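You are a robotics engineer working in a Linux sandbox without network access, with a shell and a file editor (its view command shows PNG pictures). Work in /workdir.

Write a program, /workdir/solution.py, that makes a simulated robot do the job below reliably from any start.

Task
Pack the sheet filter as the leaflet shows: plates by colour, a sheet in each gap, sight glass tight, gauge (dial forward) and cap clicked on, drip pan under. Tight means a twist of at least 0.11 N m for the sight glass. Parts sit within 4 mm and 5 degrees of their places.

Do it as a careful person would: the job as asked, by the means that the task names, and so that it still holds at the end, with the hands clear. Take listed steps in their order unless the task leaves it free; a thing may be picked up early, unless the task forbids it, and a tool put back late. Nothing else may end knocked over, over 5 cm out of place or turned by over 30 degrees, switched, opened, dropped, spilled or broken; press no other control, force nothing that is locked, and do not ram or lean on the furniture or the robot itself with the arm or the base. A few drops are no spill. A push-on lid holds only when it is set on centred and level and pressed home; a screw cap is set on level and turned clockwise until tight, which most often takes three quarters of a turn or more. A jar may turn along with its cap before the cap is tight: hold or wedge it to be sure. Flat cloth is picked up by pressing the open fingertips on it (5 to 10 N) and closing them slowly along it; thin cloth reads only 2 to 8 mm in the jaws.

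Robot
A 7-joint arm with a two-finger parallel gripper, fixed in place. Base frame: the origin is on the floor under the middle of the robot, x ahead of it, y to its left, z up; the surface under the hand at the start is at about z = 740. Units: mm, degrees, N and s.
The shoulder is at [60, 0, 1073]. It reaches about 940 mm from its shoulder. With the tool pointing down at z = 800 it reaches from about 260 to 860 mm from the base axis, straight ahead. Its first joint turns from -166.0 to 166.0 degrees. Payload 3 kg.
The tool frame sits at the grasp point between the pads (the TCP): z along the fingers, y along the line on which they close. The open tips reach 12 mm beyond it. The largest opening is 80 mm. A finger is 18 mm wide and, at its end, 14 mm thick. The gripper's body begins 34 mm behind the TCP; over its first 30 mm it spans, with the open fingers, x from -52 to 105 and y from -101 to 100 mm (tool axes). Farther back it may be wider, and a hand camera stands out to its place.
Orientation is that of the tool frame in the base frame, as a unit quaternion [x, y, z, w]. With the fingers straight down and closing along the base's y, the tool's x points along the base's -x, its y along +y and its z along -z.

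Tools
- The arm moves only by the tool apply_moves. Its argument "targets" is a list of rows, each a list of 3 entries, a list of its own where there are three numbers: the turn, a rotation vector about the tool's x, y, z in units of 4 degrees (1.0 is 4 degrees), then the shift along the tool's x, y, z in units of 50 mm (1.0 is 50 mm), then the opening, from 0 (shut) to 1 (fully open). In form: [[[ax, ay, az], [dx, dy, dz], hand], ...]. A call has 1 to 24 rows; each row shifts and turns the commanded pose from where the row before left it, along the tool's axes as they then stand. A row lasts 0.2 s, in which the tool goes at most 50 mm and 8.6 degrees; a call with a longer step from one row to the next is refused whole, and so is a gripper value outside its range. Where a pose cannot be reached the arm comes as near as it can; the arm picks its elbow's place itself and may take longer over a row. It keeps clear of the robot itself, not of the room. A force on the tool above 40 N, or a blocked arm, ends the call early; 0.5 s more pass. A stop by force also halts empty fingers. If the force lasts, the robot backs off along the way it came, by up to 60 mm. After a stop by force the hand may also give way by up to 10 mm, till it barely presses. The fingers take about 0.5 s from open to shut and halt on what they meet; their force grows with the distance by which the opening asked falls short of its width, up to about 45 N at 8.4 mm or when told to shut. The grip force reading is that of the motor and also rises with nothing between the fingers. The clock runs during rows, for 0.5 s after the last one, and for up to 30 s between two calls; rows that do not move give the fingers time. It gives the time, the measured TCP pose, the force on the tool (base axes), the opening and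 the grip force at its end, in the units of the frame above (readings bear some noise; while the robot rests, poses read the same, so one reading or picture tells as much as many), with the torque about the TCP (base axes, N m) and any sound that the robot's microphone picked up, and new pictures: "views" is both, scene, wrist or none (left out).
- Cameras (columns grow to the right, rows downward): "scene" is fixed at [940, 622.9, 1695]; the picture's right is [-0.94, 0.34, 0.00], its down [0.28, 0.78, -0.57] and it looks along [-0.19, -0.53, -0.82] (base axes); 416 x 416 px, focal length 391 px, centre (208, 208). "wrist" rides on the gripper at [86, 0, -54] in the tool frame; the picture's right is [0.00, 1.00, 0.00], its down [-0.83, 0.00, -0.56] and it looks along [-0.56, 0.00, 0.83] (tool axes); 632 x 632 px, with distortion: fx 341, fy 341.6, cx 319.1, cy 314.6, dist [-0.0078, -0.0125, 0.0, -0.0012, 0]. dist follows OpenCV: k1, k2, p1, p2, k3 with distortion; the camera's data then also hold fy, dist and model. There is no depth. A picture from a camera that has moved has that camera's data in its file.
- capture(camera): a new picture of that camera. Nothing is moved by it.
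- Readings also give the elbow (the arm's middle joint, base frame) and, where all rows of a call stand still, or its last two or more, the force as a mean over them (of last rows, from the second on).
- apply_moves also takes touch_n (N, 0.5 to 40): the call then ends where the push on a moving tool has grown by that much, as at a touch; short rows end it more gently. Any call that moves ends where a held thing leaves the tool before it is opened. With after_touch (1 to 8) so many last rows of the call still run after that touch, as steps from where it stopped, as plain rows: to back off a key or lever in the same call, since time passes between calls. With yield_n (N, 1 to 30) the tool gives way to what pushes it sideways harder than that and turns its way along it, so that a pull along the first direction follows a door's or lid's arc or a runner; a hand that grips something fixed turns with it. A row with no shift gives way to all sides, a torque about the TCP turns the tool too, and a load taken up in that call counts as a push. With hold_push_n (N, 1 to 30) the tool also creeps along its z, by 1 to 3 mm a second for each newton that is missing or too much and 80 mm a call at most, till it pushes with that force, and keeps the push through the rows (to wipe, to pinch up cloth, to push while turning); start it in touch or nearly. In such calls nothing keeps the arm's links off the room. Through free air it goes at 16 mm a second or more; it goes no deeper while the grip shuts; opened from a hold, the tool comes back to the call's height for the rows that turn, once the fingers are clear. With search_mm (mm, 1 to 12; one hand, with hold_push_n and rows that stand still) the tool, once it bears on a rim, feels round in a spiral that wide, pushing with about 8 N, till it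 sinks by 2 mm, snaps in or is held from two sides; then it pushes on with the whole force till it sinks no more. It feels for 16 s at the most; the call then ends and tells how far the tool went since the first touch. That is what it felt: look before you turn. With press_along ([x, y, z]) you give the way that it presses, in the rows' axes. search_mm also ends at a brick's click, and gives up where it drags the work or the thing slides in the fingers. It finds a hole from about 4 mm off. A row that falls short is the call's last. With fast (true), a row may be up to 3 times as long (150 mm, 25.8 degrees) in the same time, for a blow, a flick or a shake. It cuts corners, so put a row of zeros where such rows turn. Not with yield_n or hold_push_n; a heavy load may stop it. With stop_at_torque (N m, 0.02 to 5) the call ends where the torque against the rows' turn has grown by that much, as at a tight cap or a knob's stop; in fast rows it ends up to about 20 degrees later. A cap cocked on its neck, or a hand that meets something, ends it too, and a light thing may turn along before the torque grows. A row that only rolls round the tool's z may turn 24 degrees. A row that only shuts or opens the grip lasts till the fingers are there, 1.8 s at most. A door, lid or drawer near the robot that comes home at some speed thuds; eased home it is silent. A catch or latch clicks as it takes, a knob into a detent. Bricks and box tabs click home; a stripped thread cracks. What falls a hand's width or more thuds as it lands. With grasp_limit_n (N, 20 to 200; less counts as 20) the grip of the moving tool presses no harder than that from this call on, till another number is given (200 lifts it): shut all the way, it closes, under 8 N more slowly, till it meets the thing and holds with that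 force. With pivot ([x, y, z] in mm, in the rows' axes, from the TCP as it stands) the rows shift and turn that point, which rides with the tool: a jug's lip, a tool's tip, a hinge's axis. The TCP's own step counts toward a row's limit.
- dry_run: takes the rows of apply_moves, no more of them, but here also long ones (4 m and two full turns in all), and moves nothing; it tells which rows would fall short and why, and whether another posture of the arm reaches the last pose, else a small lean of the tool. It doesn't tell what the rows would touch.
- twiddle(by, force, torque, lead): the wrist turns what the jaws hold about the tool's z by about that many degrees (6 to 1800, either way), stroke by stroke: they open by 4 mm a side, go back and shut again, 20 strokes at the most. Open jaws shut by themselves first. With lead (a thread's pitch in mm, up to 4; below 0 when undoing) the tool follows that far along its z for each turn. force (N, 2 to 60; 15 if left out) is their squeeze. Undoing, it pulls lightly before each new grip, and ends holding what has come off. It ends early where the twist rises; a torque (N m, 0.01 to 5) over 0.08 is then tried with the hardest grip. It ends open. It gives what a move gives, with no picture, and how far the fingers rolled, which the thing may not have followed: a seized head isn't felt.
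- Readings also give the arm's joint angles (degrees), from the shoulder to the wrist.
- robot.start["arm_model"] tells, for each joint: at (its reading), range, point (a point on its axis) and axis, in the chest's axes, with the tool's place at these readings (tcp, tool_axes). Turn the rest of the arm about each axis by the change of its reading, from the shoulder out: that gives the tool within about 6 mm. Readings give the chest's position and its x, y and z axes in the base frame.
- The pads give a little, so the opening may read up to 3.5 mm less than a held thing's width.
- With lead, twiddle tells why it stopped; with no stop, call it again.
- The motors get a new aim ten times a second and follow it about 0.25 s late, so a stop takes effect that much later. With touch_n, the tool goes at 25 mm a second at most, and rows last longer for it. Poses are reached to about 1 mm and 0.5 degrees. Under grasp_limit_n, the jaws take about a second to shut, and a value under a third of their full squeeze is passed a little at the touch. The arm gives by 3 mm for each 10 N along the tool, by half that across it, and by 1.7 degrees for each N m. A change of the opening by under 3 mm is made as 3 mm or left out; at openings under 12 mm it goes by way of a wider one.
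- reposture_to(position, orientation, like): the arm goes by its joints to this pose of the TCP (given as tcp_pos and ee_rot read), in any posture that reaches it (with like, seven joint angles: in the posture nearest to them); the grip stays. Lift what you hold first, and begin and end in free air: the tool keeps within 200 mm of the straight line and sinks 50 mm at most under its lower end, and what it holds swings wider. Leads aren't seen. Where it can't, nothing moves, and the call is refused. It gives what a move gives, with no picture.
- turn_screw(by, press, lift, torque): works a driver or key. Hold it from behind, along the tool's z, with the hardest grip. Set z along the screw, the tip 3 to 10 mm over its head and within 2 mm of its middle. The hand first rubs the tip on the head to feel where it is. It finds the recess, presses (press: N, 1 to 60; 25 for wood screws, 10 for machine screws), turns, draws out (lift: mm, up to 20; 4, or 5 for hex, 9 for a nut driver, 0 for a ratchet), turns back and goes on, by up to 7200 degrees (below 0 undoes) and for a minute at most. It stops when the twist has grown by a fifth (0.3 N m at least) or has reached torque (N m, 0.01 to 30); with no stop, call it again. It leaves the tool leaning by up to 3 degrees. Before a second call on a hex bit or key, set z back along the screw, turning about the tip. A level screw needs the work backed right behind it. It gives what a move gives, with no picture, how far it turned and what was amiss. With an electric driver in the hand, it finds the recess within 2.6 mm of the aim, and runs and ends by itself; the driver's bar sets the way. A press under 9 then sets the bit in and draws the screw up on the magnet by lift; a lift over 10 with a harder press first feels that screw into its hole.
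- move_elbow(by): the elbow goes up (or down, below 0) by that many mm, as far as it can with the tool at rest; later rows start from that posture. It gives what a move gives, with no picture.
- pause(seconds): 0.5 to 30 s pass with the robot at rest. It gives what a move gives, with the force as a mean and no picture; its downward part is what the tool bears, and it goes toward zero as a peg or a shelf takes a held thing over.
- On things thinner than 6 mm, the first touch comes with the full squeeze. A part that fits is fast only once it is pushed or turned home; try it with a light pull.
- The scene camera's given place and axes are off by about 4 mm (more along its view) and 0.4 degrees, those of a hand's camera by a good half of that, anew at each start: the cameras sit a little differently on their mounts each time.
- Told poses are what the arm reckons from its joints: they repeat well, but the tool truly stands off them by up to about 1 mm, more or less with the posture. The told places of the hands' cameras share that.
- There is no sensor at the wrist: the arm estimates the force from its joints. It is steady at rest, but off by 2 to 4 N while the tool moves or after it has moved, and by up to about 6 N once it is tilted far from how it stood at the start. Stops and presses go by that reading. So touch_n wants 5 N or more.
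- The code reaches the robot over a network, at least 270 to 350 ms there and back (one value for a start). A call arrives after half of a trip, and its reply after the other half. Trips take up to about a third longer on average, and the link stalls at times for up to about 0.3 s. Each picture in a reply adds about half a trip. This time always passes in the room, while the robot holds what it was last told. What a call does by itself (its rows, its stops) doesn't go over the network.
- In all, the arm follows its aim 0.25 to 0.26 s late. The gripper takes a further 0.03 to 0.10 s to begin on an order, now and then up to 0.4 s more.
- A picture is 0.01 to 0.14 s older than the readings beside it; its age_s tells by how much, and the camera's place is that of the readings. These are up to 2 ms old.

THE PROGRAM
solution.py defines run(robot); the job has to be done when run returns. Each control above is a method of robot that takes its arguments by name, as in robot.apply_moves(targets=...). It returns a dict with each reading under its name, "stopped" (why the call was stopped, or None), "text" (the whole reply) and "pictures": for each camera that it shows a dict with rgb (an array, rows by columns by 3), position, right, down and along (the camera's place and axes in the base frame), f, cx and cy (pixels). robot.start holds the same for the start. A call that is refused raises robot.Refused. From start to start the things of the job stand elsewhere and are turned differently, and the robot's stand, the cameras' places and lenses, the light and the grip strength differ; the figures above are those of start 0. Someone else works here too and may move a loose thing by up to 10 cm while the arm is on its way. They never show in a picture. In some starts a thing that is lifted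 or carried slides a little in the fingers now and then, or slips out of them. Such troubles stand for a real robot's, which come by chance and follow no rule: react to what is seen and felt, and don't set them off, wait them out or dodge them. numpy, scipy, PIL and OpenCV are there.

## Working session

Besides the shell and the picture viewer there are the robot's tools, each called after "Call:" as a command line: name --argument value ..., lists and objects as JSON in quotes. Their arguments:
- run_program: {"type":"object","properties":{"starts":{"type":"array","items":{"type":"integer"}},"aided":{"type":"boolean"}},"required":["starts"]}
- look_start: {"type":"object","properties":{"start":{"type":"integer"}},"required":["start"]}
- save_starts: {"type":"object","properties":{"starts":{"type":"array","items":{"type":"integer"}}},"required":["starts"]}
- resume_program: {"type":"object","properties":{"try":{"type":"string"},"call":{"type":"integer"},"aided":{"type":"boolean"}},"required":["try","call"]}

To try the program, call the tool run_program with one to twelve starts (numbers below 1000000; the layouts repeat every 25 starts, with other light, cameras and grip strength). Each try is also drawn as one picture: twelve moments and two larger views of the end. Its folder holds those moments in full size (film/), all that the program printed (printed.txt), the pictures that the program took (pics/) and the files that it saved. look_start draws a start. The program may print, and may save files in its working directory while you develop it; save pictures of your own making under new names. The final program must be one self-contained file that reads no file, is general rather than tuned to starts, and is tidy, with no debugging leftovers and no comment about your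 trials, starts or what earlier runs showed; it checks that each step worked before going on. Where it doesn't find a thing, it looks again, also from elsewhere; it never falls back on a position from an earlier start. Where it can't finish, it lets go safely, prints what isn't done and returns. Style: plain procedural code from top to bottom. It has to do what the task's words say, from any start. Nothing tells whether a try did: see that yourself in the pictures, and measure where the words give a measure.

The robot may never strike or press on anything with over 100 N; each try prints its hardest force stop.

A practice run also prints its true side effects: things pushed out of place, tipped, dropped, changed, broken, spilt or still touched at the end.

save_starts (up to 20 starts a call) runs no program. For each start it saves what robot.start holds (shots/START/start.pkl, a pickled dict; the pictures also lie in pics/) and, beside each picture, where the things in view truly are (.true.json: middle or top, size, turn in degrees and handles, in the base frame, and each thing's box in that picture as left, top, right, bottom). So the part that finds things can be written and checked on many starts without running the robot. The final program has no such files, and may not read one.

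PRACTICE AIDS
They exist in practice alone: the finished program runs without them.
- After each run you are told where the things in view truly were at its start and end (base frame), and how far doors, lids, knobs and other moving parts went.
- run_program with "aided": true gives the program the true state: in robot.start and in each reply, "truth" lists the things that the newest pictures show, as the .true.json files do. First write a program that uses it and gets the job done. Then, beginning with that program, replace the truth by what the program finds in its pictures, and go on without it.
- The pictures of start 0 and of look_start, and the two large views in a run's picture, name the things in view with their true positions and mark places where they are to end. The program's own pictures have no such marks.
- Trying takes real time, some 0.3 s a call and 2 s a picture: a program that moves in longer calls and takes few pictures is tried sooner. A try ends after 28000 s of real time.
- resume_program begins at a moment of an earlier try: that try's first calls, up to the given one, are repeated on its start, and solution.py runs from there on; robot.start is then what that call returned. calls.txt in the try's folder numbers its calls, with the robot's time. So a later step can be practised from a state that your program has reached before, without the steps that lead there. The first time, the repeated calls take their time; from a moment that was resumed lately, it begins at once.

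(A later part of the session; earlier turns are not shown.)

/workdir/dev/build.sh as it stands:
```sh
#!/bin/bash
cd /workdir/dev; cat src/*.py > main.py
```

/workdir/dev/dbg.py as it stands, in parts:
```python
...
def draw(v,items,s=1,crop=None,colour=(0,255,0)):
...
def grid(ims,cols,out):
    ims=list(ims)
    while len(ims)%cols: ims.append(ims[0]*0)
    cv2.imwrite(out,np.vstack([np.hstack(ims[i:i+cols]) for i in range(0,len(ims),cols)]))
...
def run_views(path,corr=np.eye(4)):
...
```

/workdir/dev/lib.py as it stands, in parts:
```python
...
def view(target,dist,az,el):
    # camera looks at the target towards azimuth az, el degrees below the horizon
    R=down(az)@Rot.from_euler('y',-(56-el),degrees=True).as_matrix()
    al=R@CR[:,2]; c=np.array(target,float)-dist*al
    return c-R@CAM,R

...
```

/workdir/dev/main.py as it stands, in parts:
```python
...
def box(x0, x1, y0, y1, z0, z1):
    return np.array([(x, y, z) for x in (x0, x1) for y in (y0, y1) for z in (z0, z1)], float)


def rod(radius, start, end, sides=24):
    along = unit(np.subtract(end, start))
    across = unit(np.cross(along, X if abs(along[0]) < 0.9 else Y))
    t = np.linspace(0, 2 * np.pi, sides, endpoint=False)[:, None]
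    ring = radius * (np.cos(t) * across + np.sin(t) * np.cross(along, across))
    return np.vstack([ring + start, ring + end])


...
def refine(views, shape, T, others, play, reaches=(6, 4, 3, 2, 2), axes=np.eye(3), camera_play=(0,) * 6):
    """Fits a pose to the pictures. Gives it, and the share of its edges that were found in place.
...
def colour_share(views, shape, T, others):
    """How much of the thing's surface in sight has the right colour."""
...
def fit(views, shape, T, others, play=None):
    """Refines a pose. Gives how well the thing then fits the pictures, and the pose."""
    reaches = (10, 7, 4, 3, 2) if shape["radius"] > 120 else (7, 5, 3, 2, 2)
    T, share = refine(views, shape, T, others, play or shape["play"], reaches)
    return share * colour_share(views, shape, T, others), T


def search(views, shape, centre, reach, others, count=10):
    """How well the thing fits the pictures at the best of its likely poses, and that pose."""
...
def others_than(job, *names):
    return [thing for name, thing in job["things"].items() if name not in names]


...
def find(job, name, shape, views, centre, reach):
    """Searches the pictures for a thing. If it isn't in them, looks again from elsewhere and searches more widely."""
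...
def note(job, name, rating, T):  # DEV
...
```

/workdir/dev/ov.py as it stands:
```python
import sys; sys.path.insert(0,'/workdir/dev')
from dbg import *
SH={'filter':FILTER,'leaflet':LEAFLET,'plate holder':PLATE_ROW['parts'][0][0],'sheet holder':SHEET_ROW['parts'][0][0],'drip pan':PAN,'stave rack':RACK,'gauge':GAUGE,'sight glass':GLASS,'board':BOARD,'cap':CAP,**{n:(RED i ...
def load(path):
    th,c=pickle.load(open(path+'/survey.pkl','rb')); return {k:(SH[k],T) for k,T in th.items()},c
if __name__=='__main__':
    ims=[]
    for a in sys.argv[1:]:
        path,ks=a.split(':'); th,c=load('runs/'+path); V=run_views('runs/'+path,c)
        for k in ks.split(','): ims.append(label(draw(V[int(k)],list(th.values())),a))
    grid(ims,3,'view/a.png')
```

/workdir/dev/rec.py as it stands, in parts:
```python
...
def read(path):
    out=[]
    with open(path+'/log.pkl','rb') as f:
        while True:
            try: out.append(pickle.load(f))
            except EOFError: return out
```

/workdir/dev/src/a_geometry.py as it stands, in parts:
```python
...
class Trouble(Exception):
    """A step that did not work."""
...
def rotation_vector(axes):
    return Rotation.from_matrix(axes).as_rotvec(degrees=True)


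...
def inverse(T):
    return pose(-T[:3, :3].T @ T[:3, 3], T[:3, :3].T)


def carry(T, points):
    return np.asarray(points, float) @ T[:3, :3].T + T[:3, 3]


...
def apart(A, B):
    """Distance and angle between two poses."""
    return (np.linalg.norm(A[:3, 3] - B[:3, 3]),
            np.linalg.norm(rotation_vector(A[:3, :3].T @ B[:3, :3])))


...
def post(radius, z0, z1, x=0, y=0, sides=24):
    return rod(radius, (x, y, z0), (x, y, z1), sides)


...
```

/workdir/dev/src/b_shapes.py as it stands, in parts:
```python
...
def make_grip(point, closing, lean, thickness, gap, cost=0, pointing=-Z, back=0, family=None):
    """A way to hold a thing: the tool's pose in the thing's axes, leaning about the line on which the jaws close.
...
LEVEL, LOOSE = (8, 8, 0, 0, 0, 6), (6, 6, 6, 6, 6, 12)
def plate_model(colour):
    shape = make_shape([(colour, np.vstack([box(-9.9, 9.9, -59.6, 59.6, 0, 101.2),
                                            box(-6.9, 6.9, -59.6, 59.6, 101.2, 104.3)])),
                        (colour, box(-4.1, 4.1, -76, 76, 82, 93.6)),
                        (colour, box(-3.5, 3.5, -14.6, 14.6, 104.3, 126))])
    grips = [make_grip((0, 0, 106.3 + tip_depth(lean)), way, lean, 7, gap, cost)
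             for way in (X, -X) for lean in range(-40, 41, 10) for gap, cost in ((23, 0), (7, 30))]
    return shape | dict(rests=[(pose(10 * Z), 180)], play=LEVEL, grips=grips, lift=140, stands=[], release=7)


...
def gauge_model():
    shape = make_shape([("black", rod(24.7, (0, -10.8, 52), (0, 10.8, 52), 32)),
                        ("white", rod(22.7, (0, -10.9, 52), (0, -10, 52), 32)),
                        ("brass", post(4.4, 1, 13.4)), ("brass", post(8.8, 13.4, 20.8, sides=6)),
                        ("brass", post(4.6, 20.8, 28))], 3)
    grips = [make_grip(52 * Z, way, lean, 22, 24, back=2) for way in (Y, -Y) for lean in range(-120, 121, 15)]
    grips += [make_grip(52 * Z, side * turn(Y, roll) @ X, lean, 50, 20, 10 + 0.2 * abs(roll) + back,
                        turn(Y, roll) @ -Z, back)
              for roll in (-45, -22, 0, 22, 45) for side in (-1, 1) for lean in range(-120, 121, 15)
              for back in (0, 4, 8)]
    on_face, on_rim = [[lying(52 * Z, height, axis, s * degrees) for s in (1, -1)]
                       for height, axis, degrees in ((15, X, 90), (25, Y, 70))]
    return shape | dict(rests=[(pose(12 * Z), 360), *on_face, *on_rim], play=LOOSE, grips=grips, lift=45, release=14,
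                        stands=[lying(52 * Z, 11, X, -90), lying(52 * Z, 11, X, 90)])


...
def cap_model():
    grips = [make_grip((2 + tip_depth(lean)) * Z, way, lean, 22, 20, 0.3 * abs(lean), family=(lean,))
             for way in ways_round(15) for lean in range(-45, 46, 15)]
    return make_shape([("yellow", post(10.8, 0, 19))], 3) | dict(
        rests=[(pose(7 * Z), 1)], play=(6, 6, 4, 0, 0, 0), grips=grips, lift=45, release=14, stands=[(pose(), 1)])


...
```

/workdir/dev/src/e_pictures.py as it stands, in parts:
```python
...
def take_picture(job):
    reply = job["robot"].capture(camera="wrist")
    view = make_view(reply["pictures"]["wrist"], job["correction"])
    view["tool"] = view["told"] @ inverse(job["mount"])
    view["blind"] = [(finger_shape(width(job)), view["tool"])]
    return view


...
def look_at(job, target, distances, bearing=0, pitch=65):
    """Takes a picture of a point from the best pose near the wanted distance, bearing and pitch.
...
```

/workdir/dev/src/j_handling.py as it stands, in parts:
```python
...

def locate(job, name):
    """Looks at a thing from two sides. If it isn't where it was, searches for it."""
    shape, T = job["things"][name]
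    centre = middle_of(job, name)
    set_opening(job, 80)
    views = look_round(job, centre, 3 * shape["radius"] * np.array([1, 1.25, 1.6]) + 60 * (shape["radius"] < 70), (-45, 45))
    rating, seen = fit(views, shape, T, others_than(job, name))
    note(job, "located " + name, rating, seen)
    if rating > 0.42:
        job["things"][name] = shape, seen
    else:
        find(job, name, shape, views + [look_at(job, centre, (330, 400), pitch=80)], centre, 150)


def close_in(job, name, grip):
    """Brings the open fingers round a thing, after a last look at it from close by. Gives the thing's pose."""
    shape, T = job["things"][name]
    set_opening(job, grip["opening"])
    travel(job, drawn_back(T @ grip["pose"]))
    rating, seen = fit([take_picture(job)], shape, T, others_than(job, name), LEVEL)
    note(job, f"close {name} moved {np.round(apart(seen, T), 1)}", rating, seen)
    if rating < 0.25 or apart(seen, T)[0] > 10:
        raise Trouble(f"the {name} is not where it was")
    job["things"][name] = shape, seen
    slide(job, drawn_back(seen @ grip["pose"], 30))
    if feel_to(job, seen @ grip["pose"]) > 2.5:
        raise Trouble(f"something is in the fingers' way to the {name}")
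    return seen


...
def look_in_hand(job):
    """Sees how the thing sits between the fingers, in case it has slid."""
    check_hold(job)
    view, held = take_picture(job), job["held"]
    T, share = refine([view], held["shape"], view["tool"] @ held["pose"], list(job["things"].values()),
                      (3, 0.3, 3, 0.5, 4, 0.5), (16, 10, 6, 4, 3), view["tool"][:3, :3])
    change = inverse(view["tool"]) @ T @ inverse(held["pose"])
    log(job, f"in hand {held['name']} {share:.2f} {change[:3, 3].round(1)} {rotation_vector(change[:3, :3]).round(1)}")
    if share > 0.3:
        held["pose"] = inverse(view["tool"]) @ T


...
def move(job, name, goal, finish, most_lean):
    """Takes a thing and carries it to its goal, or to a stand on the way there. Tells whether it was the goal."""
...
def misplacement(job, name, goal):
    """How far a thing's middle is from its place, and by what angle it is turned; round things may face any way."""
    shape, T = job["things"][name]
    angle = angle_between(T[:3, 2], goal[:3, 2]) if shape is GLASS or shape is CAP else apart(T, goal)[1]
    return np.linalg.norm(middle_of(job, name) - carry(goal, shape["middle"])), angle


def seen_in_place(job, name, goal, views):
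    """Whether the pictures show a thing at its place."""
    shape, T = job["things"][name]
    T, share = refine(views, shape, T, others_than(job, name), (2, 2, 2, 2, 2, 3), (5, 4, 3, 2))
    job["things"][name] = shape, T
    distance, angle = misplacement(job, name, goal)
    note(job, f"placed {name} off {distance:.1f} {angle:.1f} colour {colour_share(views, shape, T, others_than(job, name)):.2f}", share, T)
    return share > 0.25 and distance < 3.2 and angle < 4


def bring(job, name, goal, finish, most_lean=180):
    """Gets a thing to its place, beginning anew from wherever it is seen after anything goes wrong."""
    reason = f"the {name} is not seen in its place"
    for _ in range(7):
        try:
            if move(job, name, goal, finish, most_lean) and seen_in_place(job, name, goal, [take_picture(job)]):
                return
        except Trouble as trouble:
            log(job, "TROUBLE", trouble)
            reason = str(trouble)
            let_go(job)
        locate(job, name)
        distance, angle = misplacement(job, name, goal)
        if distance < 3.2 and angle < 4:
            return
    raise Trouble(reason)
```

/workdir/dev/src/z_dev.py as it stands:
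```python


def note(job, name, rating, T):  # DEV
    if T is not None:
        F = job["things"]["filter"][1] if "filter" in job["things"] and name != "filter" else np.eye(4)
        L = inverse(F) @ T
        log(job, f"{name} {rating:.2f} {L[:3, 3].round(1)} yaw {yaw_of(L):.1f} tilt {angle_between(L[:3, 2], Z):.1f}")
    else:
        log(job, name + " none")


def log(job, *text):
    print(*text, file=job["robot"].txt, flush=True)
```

View /workdir/runs/018_start4/film.png

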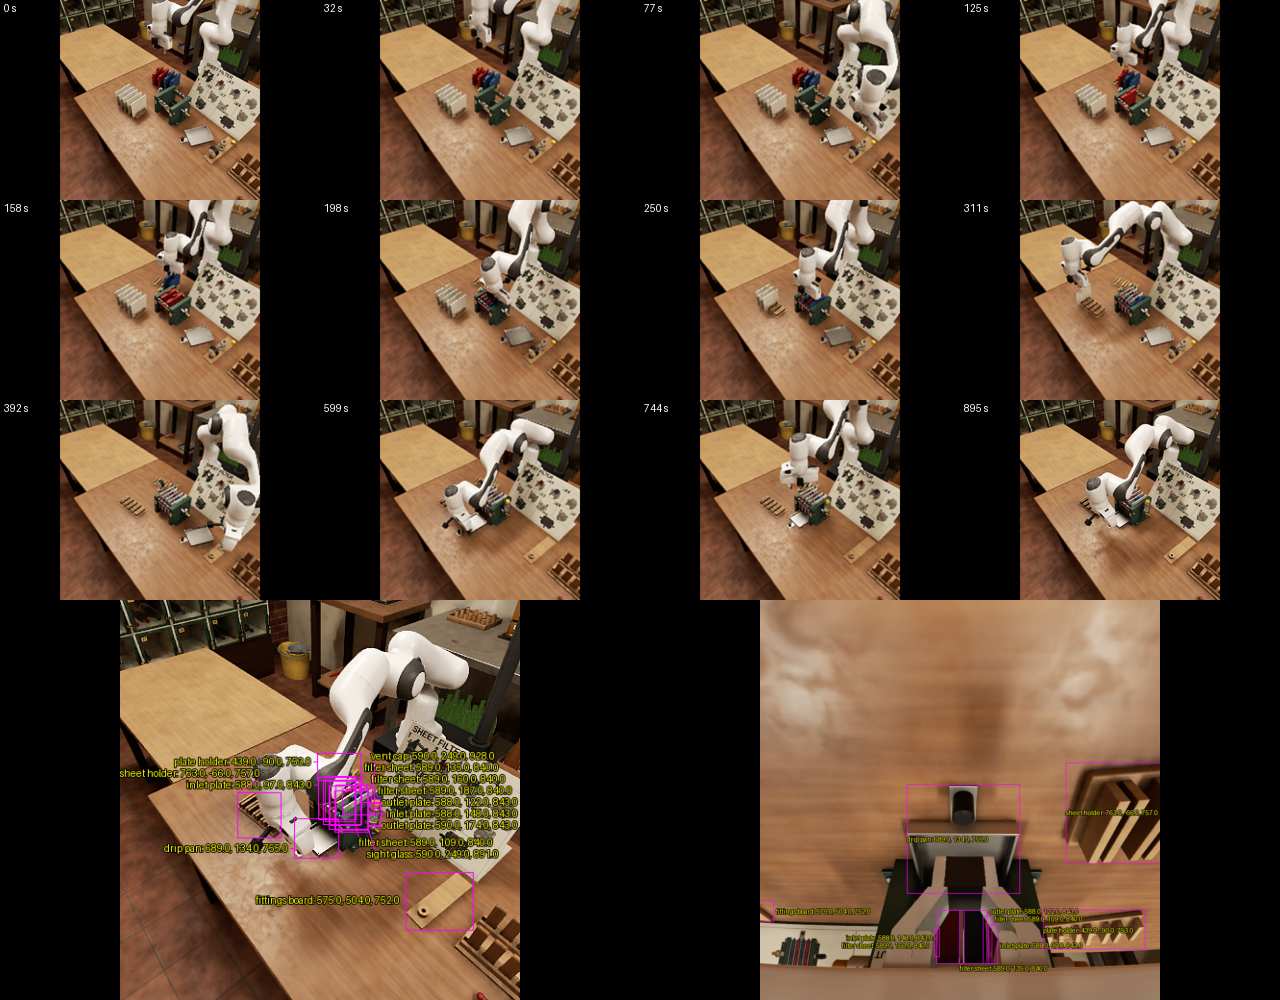

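```bash
cd /workdir; python3 - <<'E'
p='dev/src/j_handling.py'; s=open(p).read()
s=s.replace('''    if share > 0.3:
        held["pose"]''','''    keep(job, "hand", view, held["name"], T, view["tool"] @ held["pose"])
    if share > 0.3:
        held["pose"]''')
open(p,'w').write(s)
E
cat >> dev/src/z_dev.py <<'E'


def keep(job, tag, view, name, *poses):
    import pickle
    with open("kept.pkl", "ab") as f:
        pickle.dump((tag, job["robot"].n, name, poses, {k: v[1] for k, v in job["things"].items()}), f)
E
dev/build.sh
cat > /tmp/a.py <<'E'
import sys; sys.path.insert(0,'/workdir/dev')
from ov import *
path='runs/018_start4'; th,c=load(path); V=run_views(path,c); L=open(path+'/log.txt').read().split('\n')
print(c.round(3)[:3,3],rotation_vector(c[:3,:3]).round(2))
calls={}
for i,l in enumerate(L):
    if l.startswith('in hand'): calls[l.split(' 0.')[0].split(' 1.0')[0][8:]]=int(L[i-1].split(']')[0].split('[')[1])
print(calls)
ims=[]
for n,gp in (('first red plate',(0,0,118.3)),('gauge',(0,0,54)),('sight glass',(0,0,61)),('cap',(0,0,14))):
    v=[v for v in V if v['call']==calls[n]][0]
    best=None
    for way in (X,-X,Y,-Y):
        P=v['tool']@inverse(make_grip(gp,way,0,0,0)['pose']); _,sh=refine([v],SH[n],P,[],(1,)*6,(4,3))
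        if best is None or sh>best[0]: best=sh,P
    ims.append(draw(v,[(SH[n],best[1])],2.6,(carry(v['tool'],(12,0,8 if 'pl' not in n else 40)),700)))
grid(ims,2,'view/a.png')
E
python3 /tmp/a.py
```

```text
[-1.27   1.351 -0.556] [ 0.1  -0.05  0.03]
{'first red plate': 41, 'second red plate': 57, 'first blue plate': 73, 'second blue plate': 89, 'sheet 1': 104, 'sheet 2': 120, 'sheet 3': 136, 'sheet 4': 152, 'sheet 5': 168, 'gauge': 191, 'sight glass': 213, 'cap': 239, 'drip pan': 261}
```

View /workdir/view/a.png

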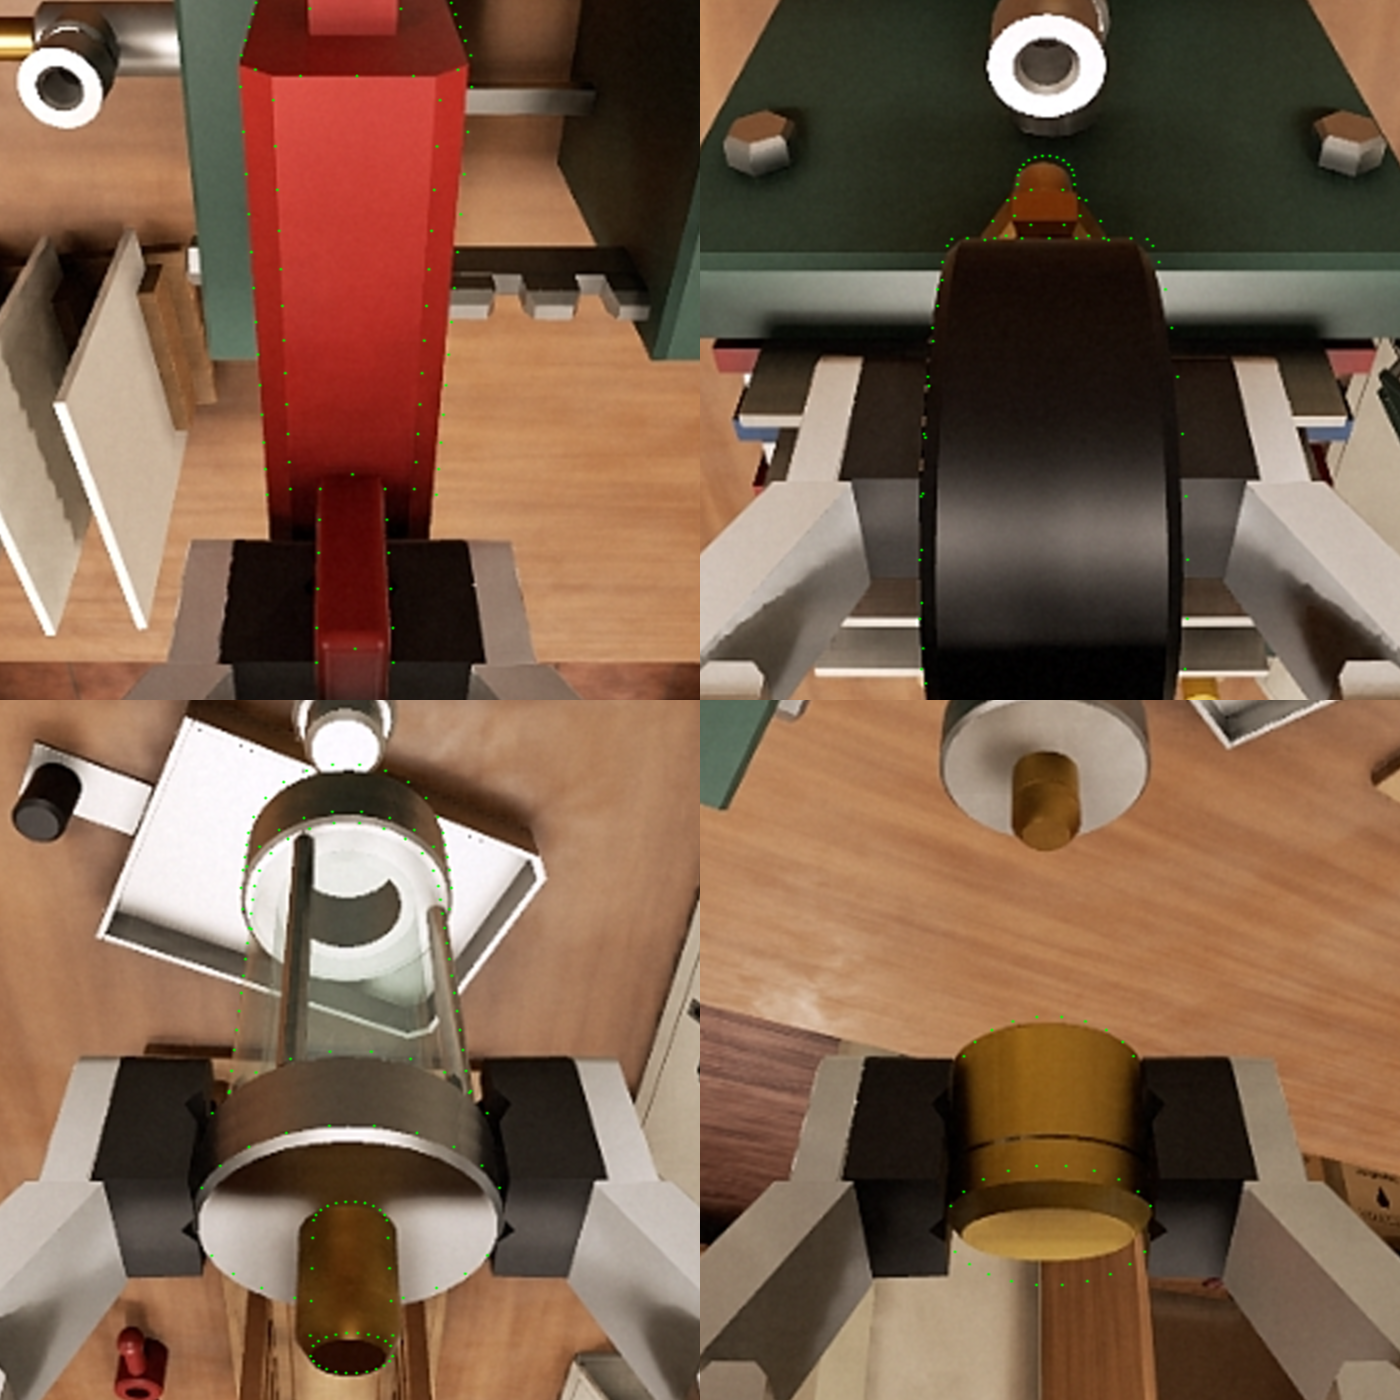

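```bash
cd /workdir; python3 - <<'E'
p='dev/src/b_shapes.py'; s=open(p).read()
s=s.replace('''[("yellow", post(10.8, 0, 19))], 3)''','''[("yellow", np.vstack([post(10.9, 0, 17), post(9.1, 17, 19)]))], 3)''')
s=s.replace('''[("black", rod(24.7, (0, -10.8, 52), (0, 10.8, 52), 32)),
                        ("white", rod(22.7, (0, -10.9, 52), (0, -10, 52), 32)),''','''[("black", np.vstack([rod(radius, (0, -y, 52), (0, y, 52), 32)
                                             for radius, y in ((24.9, 9.4), (23.4, 10.9))])),
                        ("white", rod(22.7, (0, -11, 52), (0, -10, 52), 32)),''')
s=s.replace("box(-9.9, 9.9, -59.6","box(-9.85, 9.85, -59.6").replace("box(-6.9, 6.9, -59.6","box(-6.8, 6.8, -59.6")
open(p,'w').write(s)
p='dev/src/j_handling.py'; s=open(p).read()
s=s.replace("(3, 0.3, 3, 0.5, 4, 0.5), (16, 10, 6, 4, 3)","(0.4, 0.1, 0.4, 0.1, 0.8, 0.1), (16, 10, 6, 4, 3)")
s=s.replace("(2, 2, 2, 2, 2, 3), (5, 4, 3, 2))","(0.6, 0.6, 0.6, 0.6, 0.6, 2), (8, 5, 3, 2))")
s=s.replace('''    rating, seen = fit(views, shape, T, others_than(job, name))
    note(job, "located " + name, rating, seen)
    if rating > 0.42:
        job["things"][name] = shape, seen
    else:
        find(job, name, shape, views + [look_at(job, centre, (330, 400), pitch=80)], centre, 150)
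''','''    if not confirm(job, name, views, shape["play"], 0.5):
        find(job, name, shape, views + [look_at(job, centre, (330, 400), pitch=80)], centre, 150)
''')
s=s.replace('''def locate(job, name):''','''def confirm(job, name, views, play, least):
    """Whether the pictures show a thing about where it is thought to be. If so, its pose is brought up to date."""
    shape, T = job["things"][name]
    seen, share = refine(views, shape, T, others_than(job, name), play, (10, 7, 4, 3, 2))
    note(job, f"confirm{len(views)} {name} moved {np.round(apart(seen, T), 1)} colour {colour_share(views, shape, seen, others_than(job, name)):.2f}", share, seen)
    keep(job, "confirm", views[-1], name, seen, T)
    if share > least:
        job["things"][name] = shape, seen
    return share > least


def locate(job, name):''')
s=s.replace('''    rating, seen = fit([take_picture(job)], shape, T, others_than(job, name), LEVEL)
    note(job, f"close {name} moved {np.round(apart(seen, T), 1)}", rating, seen)
    if rating < 0.25 or apart(seen, T)[0] > 10:
        raise Trouble(f"the {name} is not where it was")
    job["things"][name] = shape, seen
''','''    if not confirm(job, name, [take_picture(job)], (3, 3, 0, 0, 0, 3), 0.4):
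        raise Trouble(f"the {name} is not where it was")
    seen = job["things"][name][1]
''')
i=s.index('def seen_in_place'); j=s.index('def bring')
s=s[:i]+'''def in_place(job, name, goal):
    distance, angle = misplacement(job, name, goal)
    log(job, f"off {distance:.1f} {angle:.1f}")
    return distance < 3.2 and angle < 4


'''+s[j:]
s=s.replace('''            if move(job, name, goal, finish, most_lean) and seen_in_place(job, name, goal, [take_picture(job)]):
                return
''','''            if (move(job, name, goal, finish, most_lean)
                    and confirm(job, name, [take_picture(job)], (0.6, 0.6, 0.6, 0.6, 0.6, 2), 0.4)
                    and in_place(job, name, goal)):
                return
''')
s=s.replace('''        distance, angle = misplacement(job, name, goal)
        if distance < 3.2 and angle < 4:
            return
    raise''','''        if in_place(job, name, goal):
            return
    raise''')
open(p,'w').write(s)
E
dev/build.sh
cat > dev/lg.sh <<'E'
#!/bin/bash
# lg.sh run [from-pattern]
grep -v '^  \[' runs/$1/log.txt | sed -E 's/  +/ /g; s/\[ /[/g; s/ \]/]/g; s/ plate//; s/-0\.0?([] ])/0\1/g; s/\.0?([] ])/\1/g; s/ tilt 0.0$//; s/confirm/c/; s/ moved / /; s/colour /col/' | sed -n "/${2:-.}/,\$p" | cut -c1-190
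E
cat > dev/sm.py <<'E'
"""short summary of runs: only the notable lines"""
import sys,re,glob,numpy as np
for path in sorted(glob.glob(f'/workdir/runs/{sys.argv[1]}*')):
    out=[]; cur=''
    for l in open(path+'/log.txt'):
        l=l.strip('\n')
        if l.startswith('  ['):
            if 'heard' in l and 'snap' not in l: out.append('HEARD '+cur+' '+l[l.index('heard'):][:40])
            if 'stopped' in l and not re.search('changed by as much|sank and bears|twist at the wrist',l): out.append('STOP '+cur+l[:8]+l[l.index('stopped'):][:110])
            continue
        n=[float(x) for x in re.findall(r'-?\d+\.?\d*(?:e[-+]\d+)?',re.sub(r'sheet \d|confirm\d','',l))]
        if l.startswith('plan'):
            cur=l[5:l.index(':')].replace(' plate','')
            if ' of 1 ' not in l: out.append(l)
        elif l.startswith('confirm'):
            if n[3]<0.55 or n[0]>3: out.append(f"{l[7:l.index(' moved')]} mv{n[0]} col{n[2]} sh{n[3]}")
        elif l.startswith('in hand'):
            if n[0]<0.5 or max(map(abs,n[1:4]))>2.5 or max(map(abs,n[4:]))>2: out.append('hand '+cur+' '+' '.join('%g'%x for x in n))
        elif l.startswith('set down'):
            if n[0]>3: out.append(cur+' '+l)
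        elif l.startswith('off'):
            if n[0]>2.5 or n[1]>3: out.append(cur+' '+l)
        elif l.startswith('glass touches'):
            if not 3<n[0]<7.5: out.append(l)
        elif l.startswith('stroke'): out.append(re.sub(r'\.|  ','',l))
        elif l.startswith(('TROUBLE','no snap','   refused')): out.append(l[:140])
        elif n and ' [' in l and n[0]<0.4: out.append(l[:l.index(' [')])
    print('##',path.split('/')[-1],'; '.join(out)[:int(sys.argv[2]) if len(sys.argv)>2 else 1500])
E
```

```text
(no output)
```

Call:
run_program --starts '[0,1,3,5,9,14]'

```text
start 0: the program ran to its end; ended at 239 s after 105 calls; force stops 0; side effects: none; picture: runs/019_start0/film.png
truly, at the start (base frame, mm): inlet plate middle [532.0, -252.0, 813.0], turned 98.0 degrees; outlet plate middle [518.0, -153.0, 813.0], turned 98.0 degrees; inlet plate middle [525.0, -203.0, 813.0], turned 98.0 degrees; outlet plate middle [510.0, -104.0, 813.0], turned 98.0 degrees; filter sheet middle [809.0, -257.0, 810.0], turned 77.0 degrees; filter sheet middle [818.0, -220.0, 810.0], turned 77.0 degrees; filter sheet middle [826.0, -183.0, 810.0], turned 77.0 degrees; filter sheet middle [834.0, -146.0, 810.0], turned 77.0 degrees; filter sheet middle [842.0, -109.0, 810.0], turned 77.0 degrees; drip pan middle [791.0, 313.0, 755.0], turned 76.0 degrees; pressure gauge middle [838.0, 453.0, 790.0], turned 76.0 degrees; sight glass middle [775.0, 454.0, 763.0], turned 151.0 degrees; vent cap middle [695.0, 489.0, 757.0], turned 76.0 degrees; leaflet middle [450.0, 321.0, 873.0], turned 92.0 degrees; oak stave middle [652.0, 581.0, 800.0], turned 90.0 degrees
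truly, at the end (base frame, mm): inlet plate middle [688.0, 47.0, 843.0], turned 90.0 degrees; outlet plate middle [518.0, -153.0, 813.0], turned 98.0 degrees; inlet plate middle [688.0, 98.0, 843.0], turned 90.0 degrees; outlet plate middle [510.0, -104.0, 813.0], turned 98.0 degrees; filter sheet middle [809.0, -257.0, 810.0], turned 77.0 degrees; filter sheet middle [818.0, -220.0, 810.0], turned 77.0 degrees; filter sheet middle [826.0, -183.0, 810.0], turned 77.0 degrees; filter sheet middle [834.0, -146.0, 810.0], turned 77.0 degrees; filter sheet middle [842.0, -109.0, 810.0], turned 77.0 degrees; drip pan middle [791.0, 313.0, 755.0], turned 76.0 degrees; pressure gauge middle [838.0, 453.0, 790.0], turned 76.0 degrees; sight glass middle [775.0, 454.0, 763.0], turned 151.0 degrees; vent cap middle [695.0, 489.0, 757.0], turned 76.0 degrees; plate holder middle [521.0, -178.0, 753.0], turned 98.0 degrees; sheet holder middle [826.0, -183.0, 757.0], turned 77.0 degrees
Stopped: there is no way to hold the first blue plate. Not done: first blue plate, second blue plate, sheet 1, sheet 2, sheet 3, sheet 4, sheet 5, gauge, sight glass, cap, drip pan.
228

start 1: the program ran to its end; ended at 238 s after 106 calls; force stops 0; side effects: none; picture: runs/019_start1/film.png
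truly, at the start (base frame, mm): inlet plate middle [545.0, -409.0, 813.0], turned 118.0 degrees; outlet plate middle [499.0, -321.0, 813.0], turned 118.0 degrees; inlet plate middle [522.0, -365.0, 813.0], turned 118.0 degrees; outlet plate middle [475.0, -277.0, 813.0], turned 118.0 degrees; filter sheet middle [784.0, -366.0, 810.0], turned 120.0 degrees; filter sheet middle [765.0, -333.0, 810.0], turned 120.0 degrees; filter sheet middle [746.0, -299.0, 810.0], turned 120.0 degrees; filter sheet middle [727.0, -266.0, 810.0], turned 120.0 degrees; filter sheet middle [709.0, -233.0, 810.0], turned 120.0 degrees; drip pan middle [745.0, 156.0, 755.0], turned 112.0 degrees; pressure gauge middle [750.0, 375.0, 751.0], turned 69.0 degrees; sight glass middle [699.0, 323.0, 787.0], turned 74.0 degrees; vent cap middle [640.0, 360.0, 757.0], turned 171.0 degrees; leaflet middle [426.0, 101.0, 873.0], turned 94.0 degrees
truly, at the end (base frame, mm): inlet plate middle [639.0, -104.0, 843.0], turned 90.0 degrees; outlet plate middle [498.0, -321.0, 813.0], turned 118.0 degrees; inlet plate middle [638.0, -52.0, 843.0], turned 90.0 degrees; outlet plate middle [475.0, -277.0, 813.0], turned 118.0 degrees; filter sheet middle [784.0, -366.0, 810.0], turned 120.0 degrees; filter sheet middle [765.0, -333.0, 810.0], turned 120.0 degrees; filter sheet middle [746.0, -299.0, 810.0], turned 120.0 degrees; filter sheet middle [727.0, -266.0, 810.0], turned 120.0 degrees; filter sheet middle [709.0, -233.0, 810.0], turned 120.0 degrees; drip pan middle [745.0, 156.0, 755.0], turned 112.0 degrees; pressure gauge middle [750.0, 375.0, 751.0], turned 69.0 degrees; sight glass middle [699.0, 323.0, 787.0], turned 74.0 degrees; vent cap middle [640.0, 360.0, 757.0], turned 171.0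 degrees; plate holder middle [510.0, -343.0, 753.0], turned 118.0 degrees; sheet holder middle [746.0, -299.0, 757.0], turned 120.0 degrees
Stopped: there is no way to hold the first blue plate. Not done: first blue plate, second blue plate, sheet 1, sheet 2, sheet 3, sheet 4, sheet 5, gauge, sight glass, cap, drip pan.
243

start 3: the program ran to its end; ended at 524 s after 250 calls; force stops 0; side effects: none; picture: runs/019_start3/film.png
truly, at the start (base frame, mm): inlet plate middle [402.0, -203.0, 813.0], turned 72.0 degrees; outlet plate middle [433.0, -108.0, 813.0], turned 72.0 degrees; inlet plate middle [417.0, -156.0, 813.0], turned 72.0 degrees; outlet plate middle [448.0, -61.0, 813.0], turned 72.0 degrees; filter sheet middle [594.0, -229.0, 810.0], turned 55.0 degrees; filter sheet middle [616.0, -198.0, 810.0], turned 55.0 degrees; filter sheet middle [638.0, -167.0, 810.0], turned 55.0 degrees; filter sheet middle [660.0, -136.0, 810.0], turned 55.0 degrees; filter sheet middle [682.0, -105.0, 810.0], turned 55.0 degrees; drip pan middle [550.0, 316.0, 755.0], turned 110.0 degrees; pressure gauge middle [607.0, 497.0, 790.0], turned 101.0 degrees; sight glass middle [524.0, 492.0, 764.0], turned -58.0 degrees; vent cap middle [463.0, 470.0, 757.0], turned 101.0 degrees; plate holder middle [425.0, -132.0, 753.0], turned 72.0 degrees
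truly, at the end (base frame, mm): inlet plate middle [538.0, 97.0, 843.0], turned 90.0 degrees; outlet plate middle [538.0, 121.0, 843.0], turned 90.0 degrees; inlet plate middle [538.0, 149.0, 843.0], turned 90.0 degrees; outlet plate middle [538.0, 174.0, 843.0], turned 90.0 degrees; filter sheet middle [539.0, 187.0, 840.0], turned 90.0 degrees; filter sheet middle [539.0, 161.0, 840.0], turned 90.0 degrees; filter sheet middle [539.0, 134.0, 840.0], turned 90.0 degrees; filter sheet middle [539.0, 109.0, 840.0], turned 90.0 degrees; filter sheet middle [539.0, 82.0, 840.0], turned 90.0 degrees; drip pan middle [550.0, 316.0, 755.0], turned 110.0 degrees; pressure gauge middle [538.0, 21.0, 895.0], turned 91.0 degrees; sight glass middle [532.0, 486.0, 764.0], turned -40.0 degrees; vent cap middle [463.0, 470.0, 757.0], turned 101.0 degrees; fittings board middle [537.0, 484.0, 752.0], turned 101.0 degrees; oak stave middle [502.0, 631.0, 800.0], turned 90.0 degrees; oak stave middle [582.0, 631.0, 800.0], turned 90.0 degrees
Stopped: there is no way to hold the sight glass. Not done: sight glass, cap, drip pan.
395

start 5: the program ran to its end; ended at 1401 s after 720 calls; force stops 1, the hardest at 51 N; side effects: none; picture: runs/019_start5/film.png
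truly, at the start (base frame, mm): inlet plate middle [216.0, -402.0, 813.0], turned 36.0 degrees; outlet plate middle [296.0, -343.0, 813.0], turned 36.0 degrees; inlet plate middle [256.0, -372.0, 813.0], turned 36.0 degrees; outlet plate middle [337.0, -313.0, 813.0], turned 36.0 degrees; filter sheet middle [479.0, -596.0, 810.0], turned 55.0 degrees; filter sheet middle [501.0, -564.0, 810.0], turned 55.0 degrees; filter sheet middle [523.0, -533.0, 810.0], turned 55.0 degrees; filter sheet middle [544.0, -502.0, 810.0], turned 55.0 degrees; filter sheet middle [566.0, -471.0, 810.0], turned 55.0 degrees; drip pan middle [754.0, -224.0, 755.0], turned 18.0 degrees; pressure gauge middle [885.0, -96.0, 790.0], turned 40.0 degrees; sight glass middle [836.0, -37.0, 787.0], turned 40.0 degrees; vent cap middle [790.0, 16.0, 757.0], turned 40.0 degrees; plate holder middle [276.0, -358.0, 753.0], turned 36.0 degrees
truly, at the end (base frame, mm): inlet plate middle [519.0, -312.0, 843.0], turned 45.0 degrees; outlet plate middle [538.0, -294.0, 843.0], turned 45.0 degrees; inlet plate middle [556.0, -276.0, 843.0], turned 45.0 degrees; outlet plate middle [574.0, -258.0, 843.0], turned 45.0 degrees; filter sheet middle [584.0, -249.0, 840.0], turned 45.0 degrees; filter sheet middle [565.0, -267.0, 840.0], turned 45.0 degrees; filter sheet middle [547.0, -285.0, 840.0], turned 45.0 degrees; filter sheet middle [528.0, -304.0, 840.0], turned 45.0 degrees; filter sheet middle [511.0, -323.0, 840.0], turned 45.0 degrees; drip pan middle [754.0, -224.0, 755.0], turned 18.0 degrees; pressure gauge middle [502.0, -519.0, 785.0], turned 129.0 degrees; sight glass middle [836.0, -37.0, 787.0], turned 40.0 degrees; vent cap middle [791.0, 16.0, 757.0], turned 40.0 degrees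; sheet holder middle [523.0, -533.0, 757.0], turned 53.0 degrees; plate holder middle [276.0, -358.0, 753.0], turned 36.0 degrees
Stopped: the gauge is not where it was. Not done: gauge, sight glass, cap, drip pan.
932

start 9: the program ran to its end; ended at 869 s after 417 calls; force stops 0; side effects: none; picture: runs/019_start9/film.png
truly, at the start (base frame, mm): inlet plate middle [733.0, 412.0, 813.0], turned -69.0 degrees; outlet plate middle [769.0, 319.0, 813.0], turned -69.0 degrees; inlet plate middle [751.0, 366.0, 813.0], turned -69.0 degrees; outlet plate middle [787.0, 272.0, 813.0], turned -69.0 degrees; filter sheet middle [501.0, 315.0, 810.0], turned -83.0 degrees; filter sheet middle [506.0, 277.0, 810.0], turned -83.0 degrees; filter sheet middle [510.0, 239.0, 810.0], turned -83.0 degrees; filter sheet middle [515.0, 202.0, 810.0], turned -83.0 degrees; filter sheet middle [519.0, 164.0, 810.0], turned -83.0 degrees; drip pan middle [619.0, -124.0, 755.0], turned 73.0 degrees; pressure gauge middle [594.0, -254.0, 752.0], turned -17.0 degrees; sight glass middle [713.0, -286.0, 776.0], turned -79.0 degrees; vent cap middle [736.0, -282.0, 757.0], turned -79.0 degrees; fittings board middle [659.0, -297.0, 752.0], turned -79.0 degrees; sheet holder middle [510.0, 239.0, 757.0], turned -83.0 degrees
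truly, at the end (base frame, mm): inlet plate middle [662.0, 103.0, 843.0], turned -90.0 degrees; outlet plate middle [662.0, 78.0, 843.0], turned -90.0 degrees; inlet plate middle [662.0, 52.0, 843.0], turned -90.0 degrees; outlet plate middle [662.0, 26.0, 843.0], turned -90.0 degrees; filter sheet middle [661.0, 118.0, 840.0], turned -90.0 degrees; filter sheet middle [660.0, 90.0, 840.0], turned -90.0 degrees; filter sheet middle [660.0, 65.0, 840.0], turned -90.0 degrees; filter sheet middle [661.0, 40.0, 840.0], turned -90.0 degrees; filter sheet middle [659.0, 13.0, 840.0], turned -90.0 degrees; drip pan middle [642.0, 64.0, 755.0], turned -91.0 degrees; pressure gauge middle [662.0, 179.0, 895.0], turned -88.0 degrees; sight glass middle [660.0, -49.0, 891.0], turned 109.0 degrees; vent cap middle [660.0, -49.0, 928.0], turned -145.0 degrees; sheet holder middle [510.0, 239.0, 757.0], turned -83.0 degrees; leaflet middle [901.0, -95.0, 873.0], turned -91.0 degrees; fittings board middle [658.0, -298.0, 752.0], turned -79.0 degrees
The filter is packed.
577

start 14: the program ran to its end; ended at 247 s after 111 calls; force stops 0; side effects: none; picture: runs/019_start14/film.png
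truly, at the start (base frame, mm): inlet plate middle [223.0, -420.0, 813.0], turned 30.0 degrees; outlet plate middle [309.0, -370.0, 813.0], turned 30.0 degrees; inlet plate middle [266.0, -395.0, 813.0], turned 30.0 degrees; outlet plate middle [353.0, -345.0, 813.0], turned 30.0 degrees; filter sheet middle [430.0, -619.0, 810.0], turned 46.0 degrees; filter sheet middle [456.0, -592.0, 810.0], turned 46.0 degrees; filter sheet middle [483.0, -564.0, 810.0], turned 46.0 degrees; filter sheet middle [509.0, -537.0, 810.0], turned 46.0 degrees; filter sheet middle [535.0, -509.0, 810.0], turned 46.0 degrees; drip pan middle [756.0, -258.0, 755.0], turned 10.0 degrees; pressure gauge middle [946.0, -122.0, 759.0], turned -128.0 degrees; sight glass middle [890.0, -96.0, 787.0], turned 44.0 degrees; vent cap middle [845.0, -32.0, 757.0], turned 74.0 degrees; plate holder middle [288.0, -383.0, 753.0], turned 30.0 degrees
truly, at the end (base frame, mm): inlet plate middle [519.0, -312.0, 843.0], turned 45.0 degrees; outlet plate middle [309.0, -370.0, 813.0], turned 30.0 degrees; inlet plate middle [555.0, -276.0, 843.0], turned 45.0 degrees; outlet plate middle [353.0, -345.0, 813.0], turned 30.0 degrees; filter sheet middle [430.0, -619.0, 810.0], turned 46.0 degrees; filter sheet middle [456.0, -592.0, 810.0], turned 46.0 degrees; filter sheet middle [483.0, -564.0, 810.0], turned 46.0 degrees; filter sheet middle [509.0, -537.0, 810.0], turned 46.0 degrees; filter sheet middle [535.0, -509.0, 810.0], turned 46.0 degrees; drip pan middle [756.0, -258.0, 755.0], turned 10.0 degrees; pressure gauge middle [946.0, -122.0, 759.0], turned -128.0 degrees; sight glass middle [890.0, -96.0, 787.0], turned 44.0 degrees; vent cap middle [845.0, -32.0, 757.0], turned 74.0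 degrees; plate holder middle [288.0, -383.0, 753.0], turned 30.0 degrees; sheet holder middle [483.0, -564.0, 757.0], turned 46.0 degrees
Stopped: there is no way to hold the first blue plate. Not done: first blue plate, second blue plate, sheet 1, sheet 2, sheet 3, sheet 4, sheet 5, gauge, sight glass, cap, drip pan.
246
```

```bash
cd /workdir; python3 dev/sm.py 019
```

```text
## 019_start0 cap 0.37; TROUBLE there is no way to hold the first blue plate; first blue off 284.2 8.4; TROUBLE there is no way to hold the first blue plate; first blue off 284.2 8.5; TROUBLE there is no way to hold the first blue plate; first blue off 284.2 8.5; TROUBLE there is no way to hold the first blue plate; first blue off 284.2 8.5; TROUBLE there is no way to hold the first blue plate; first blue off 284.1 8.5; TROUBLE there is no way to hold the first blue plate; first blue off 284.2 8.4; TROUBLE there is no way to hold the first blue plate; first blue off 284.1 8.4
## 019_start1 TROUBLE there is no way to hold the first blue plate; first blue off 281.7 27.8; TROUBLE there is no way to hold the first blue plate; first blue off 281.8 27.8; TROUBLE there is no way to hold the first blue plate; first blue off 281.7 27.8; TROUBLE there is no way to hold the first blue plate; first blue off 281.7 27.8; TROUBLE there is no way to hold the first blue plate; first blue off 281.5 27.8; TROUBLE there is no way to hold the first blue plate; first blue off 281.8 27.8; TROUBLE there is no way to hold the first blue plate; first blue off 281.6 27.8
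## 019_start14 gauge 0.32; TROUBLE there is no way to hold the first blue plate; first blue off 242.2 14.9; TROUBLE there is no way to hold the first blue plate; first blue off 242.3 14.9; TROUBLE there is no way to hold the first blue plate; first blue off 242.0 14.9; TROUBLE there is no way to hold the first blue plate; first blue off 242.1 14.9; TROUBLE there is no way to hold the first blue plate; first blue off 242.1 14.9; TROUBLE there is no way to hold the first blue plate; first blue off 242.1 14.9; TROUBLE there is no way to hold the first blue plate; first blue off 242.0 14.8
## 019_start3 2 sight glass mv3.3 col0.56 sh0.35; plan sight glass: direct inf best inf of 29 here 10 there 1; TROUBLE there is no way to hold the sight glass; sight glass off 269.4 90.5; plan sight glass: direct inf best inf of 29 here 10 there 1; TROUBLE there is no way to hold the sight glass; sight glass off 269.4 90.3; plan sight glass: direct inf best inf of 29 here 10 there 1; TROUBLE there is no way to hold the sight glass; sight glass off 269.4 90.4; plan sight glass: direct inf best inf of 29 here 8 there 1; TROUBLE there is no way to hold the sight glass; sight glass off 269.8 90.5; plan sight glass: direct inf best inf of 29 here 6 there 1; TROUBLE there is no way to hold the sight glass; sight glass off 269.5 90.3; plan sight glass: direct inf best inf of 29 here 10 there 1; TROUBLE there is no way to hold the sight glass; sight glass off 269.5 90.6; plan sight glass: direct inf best inf of 29 here 10 there 1; TROUBLE there is no way to hold the sight glass; sight glass off 269.4 90.3
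## 019_start5 filter 0.38; filter 0.38; cap 0.31; HEARD sheet 1 heard: thud stopped in row 8: the held t; STOP sheet 1  [102] stopped in row 8: the held thing left the tool; the commanded pose is now the measured one; TROUBLE the sheet 1 slipped out of the fingers; 2 sheet 1 mv1.7 col0.17 sh0.26; sheet 1 off 173.0 9.9; sheet 3 set down left 92.2; sheet 3 set down left 91.7; sheet 3 set down left 6.4; sheet 3 set down left 8.6; sheet 3 set down left 93.1; TROUBLE the sheet 3 doesn't go down; sheet 3 off 252.9 10.6; sheet 3 set down left 94.2; sheet 3 set down left 92.9; sheet 3 set down left 8.6; sheet 3 set down left 11.9; sheet 3 set down left 95.7; TROUBLE the sheet 3 doesn't go down; 2 sheet 3 mv2.8 col0.9 sh0.52; sheet 3 off 252.4 8.6; 1 sheet 3 mv2.5 col0.91 sh0.42; hand sheet 3 0.44 0.3 0 0.1 0 -0.4 -0; sheet 3 set down left 8.7; hand sheet 3 0.35 -0.2 -0.2 0.3 -0.1 0.2 -0.1; sheet 3 set down left 99.0; sheet 3 set down left 99.3; hand sheet 3 0.48 -0 -0 0.1 -0 -0.1 -0; sheet 3 set down left 98.6; sheet 3 set down left 99.2; TROUBLE the sheet 3 doesn't go down; hand sheet 3 0.44 0.3 0 -0.2 0 -0.3 -0; sheet 3 set down left 28.3; hand sheet 3 0.43 0 0.1 0.1 0.1 -0 0.1; sheet 3 set down left 27.3; hand sheet 3 0.49 0.3 0.1 0.1 0 -0.3 0.1; sheet 3 set down left 3.6; 2 sheet 3 mv0.4 col0.9 sh0.54; sheet 3 off 251.1 6.8; hand sheet 3 0.46 0.4 0.1 -0.2 0 -0.4 0; sheet 3 set down left 102.2; hand sheet 3 0.44 0 0.1 -0.1 0 -0.2 -0; sheet 3 set down left 102.6; hand sheet 3 0.43 -0.2 0 -0.1 0 
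## 019_start9 cap 0.08; sheet 2 set down left 90.7; sheet 2 set down left 90.8; sheet 2 set down left 89.3; sheet 2 set down left 91.7; sheet 3 set down left 90.2; sheet 3 set down left 89.4; sheet 3 set down left 89.5; sheet 3 set down left 91.4; sheet 3 off 2.7 0.2; sheet 4 set down left 88.6; sheet 4 set down left 89.6; sheet 5 set down left 89.0; sheet 5 set down left 89.2; sheet 5 set down left 89.7; sheet 5 set down left 91.6; sheet 5 off 2.9 0.4; plan gauge: direct 168 best 168 of 49 here 25 there 120;    refused reposture_to it found no way there; nothing moved; hand gauge 0.49 -0.7 -0 -0.1 0 0.9 0; no snap at 0.3; plan sight glass: direct inf best 133 of 29 here 13 there 1; sight glass off 228.3 0.3; hand sight glass 0.45 0.1 0 0.1 -0 -0.1 0; 2 cap mv2.1 col0.31 sh0.14; 2 drip pan mv4.5 col0.4 sh0.05; 1 drip pan mv1.7 col0.9 sh0.45; stroke -179 to -20 grip [ 0 -104 20] lean 80
```

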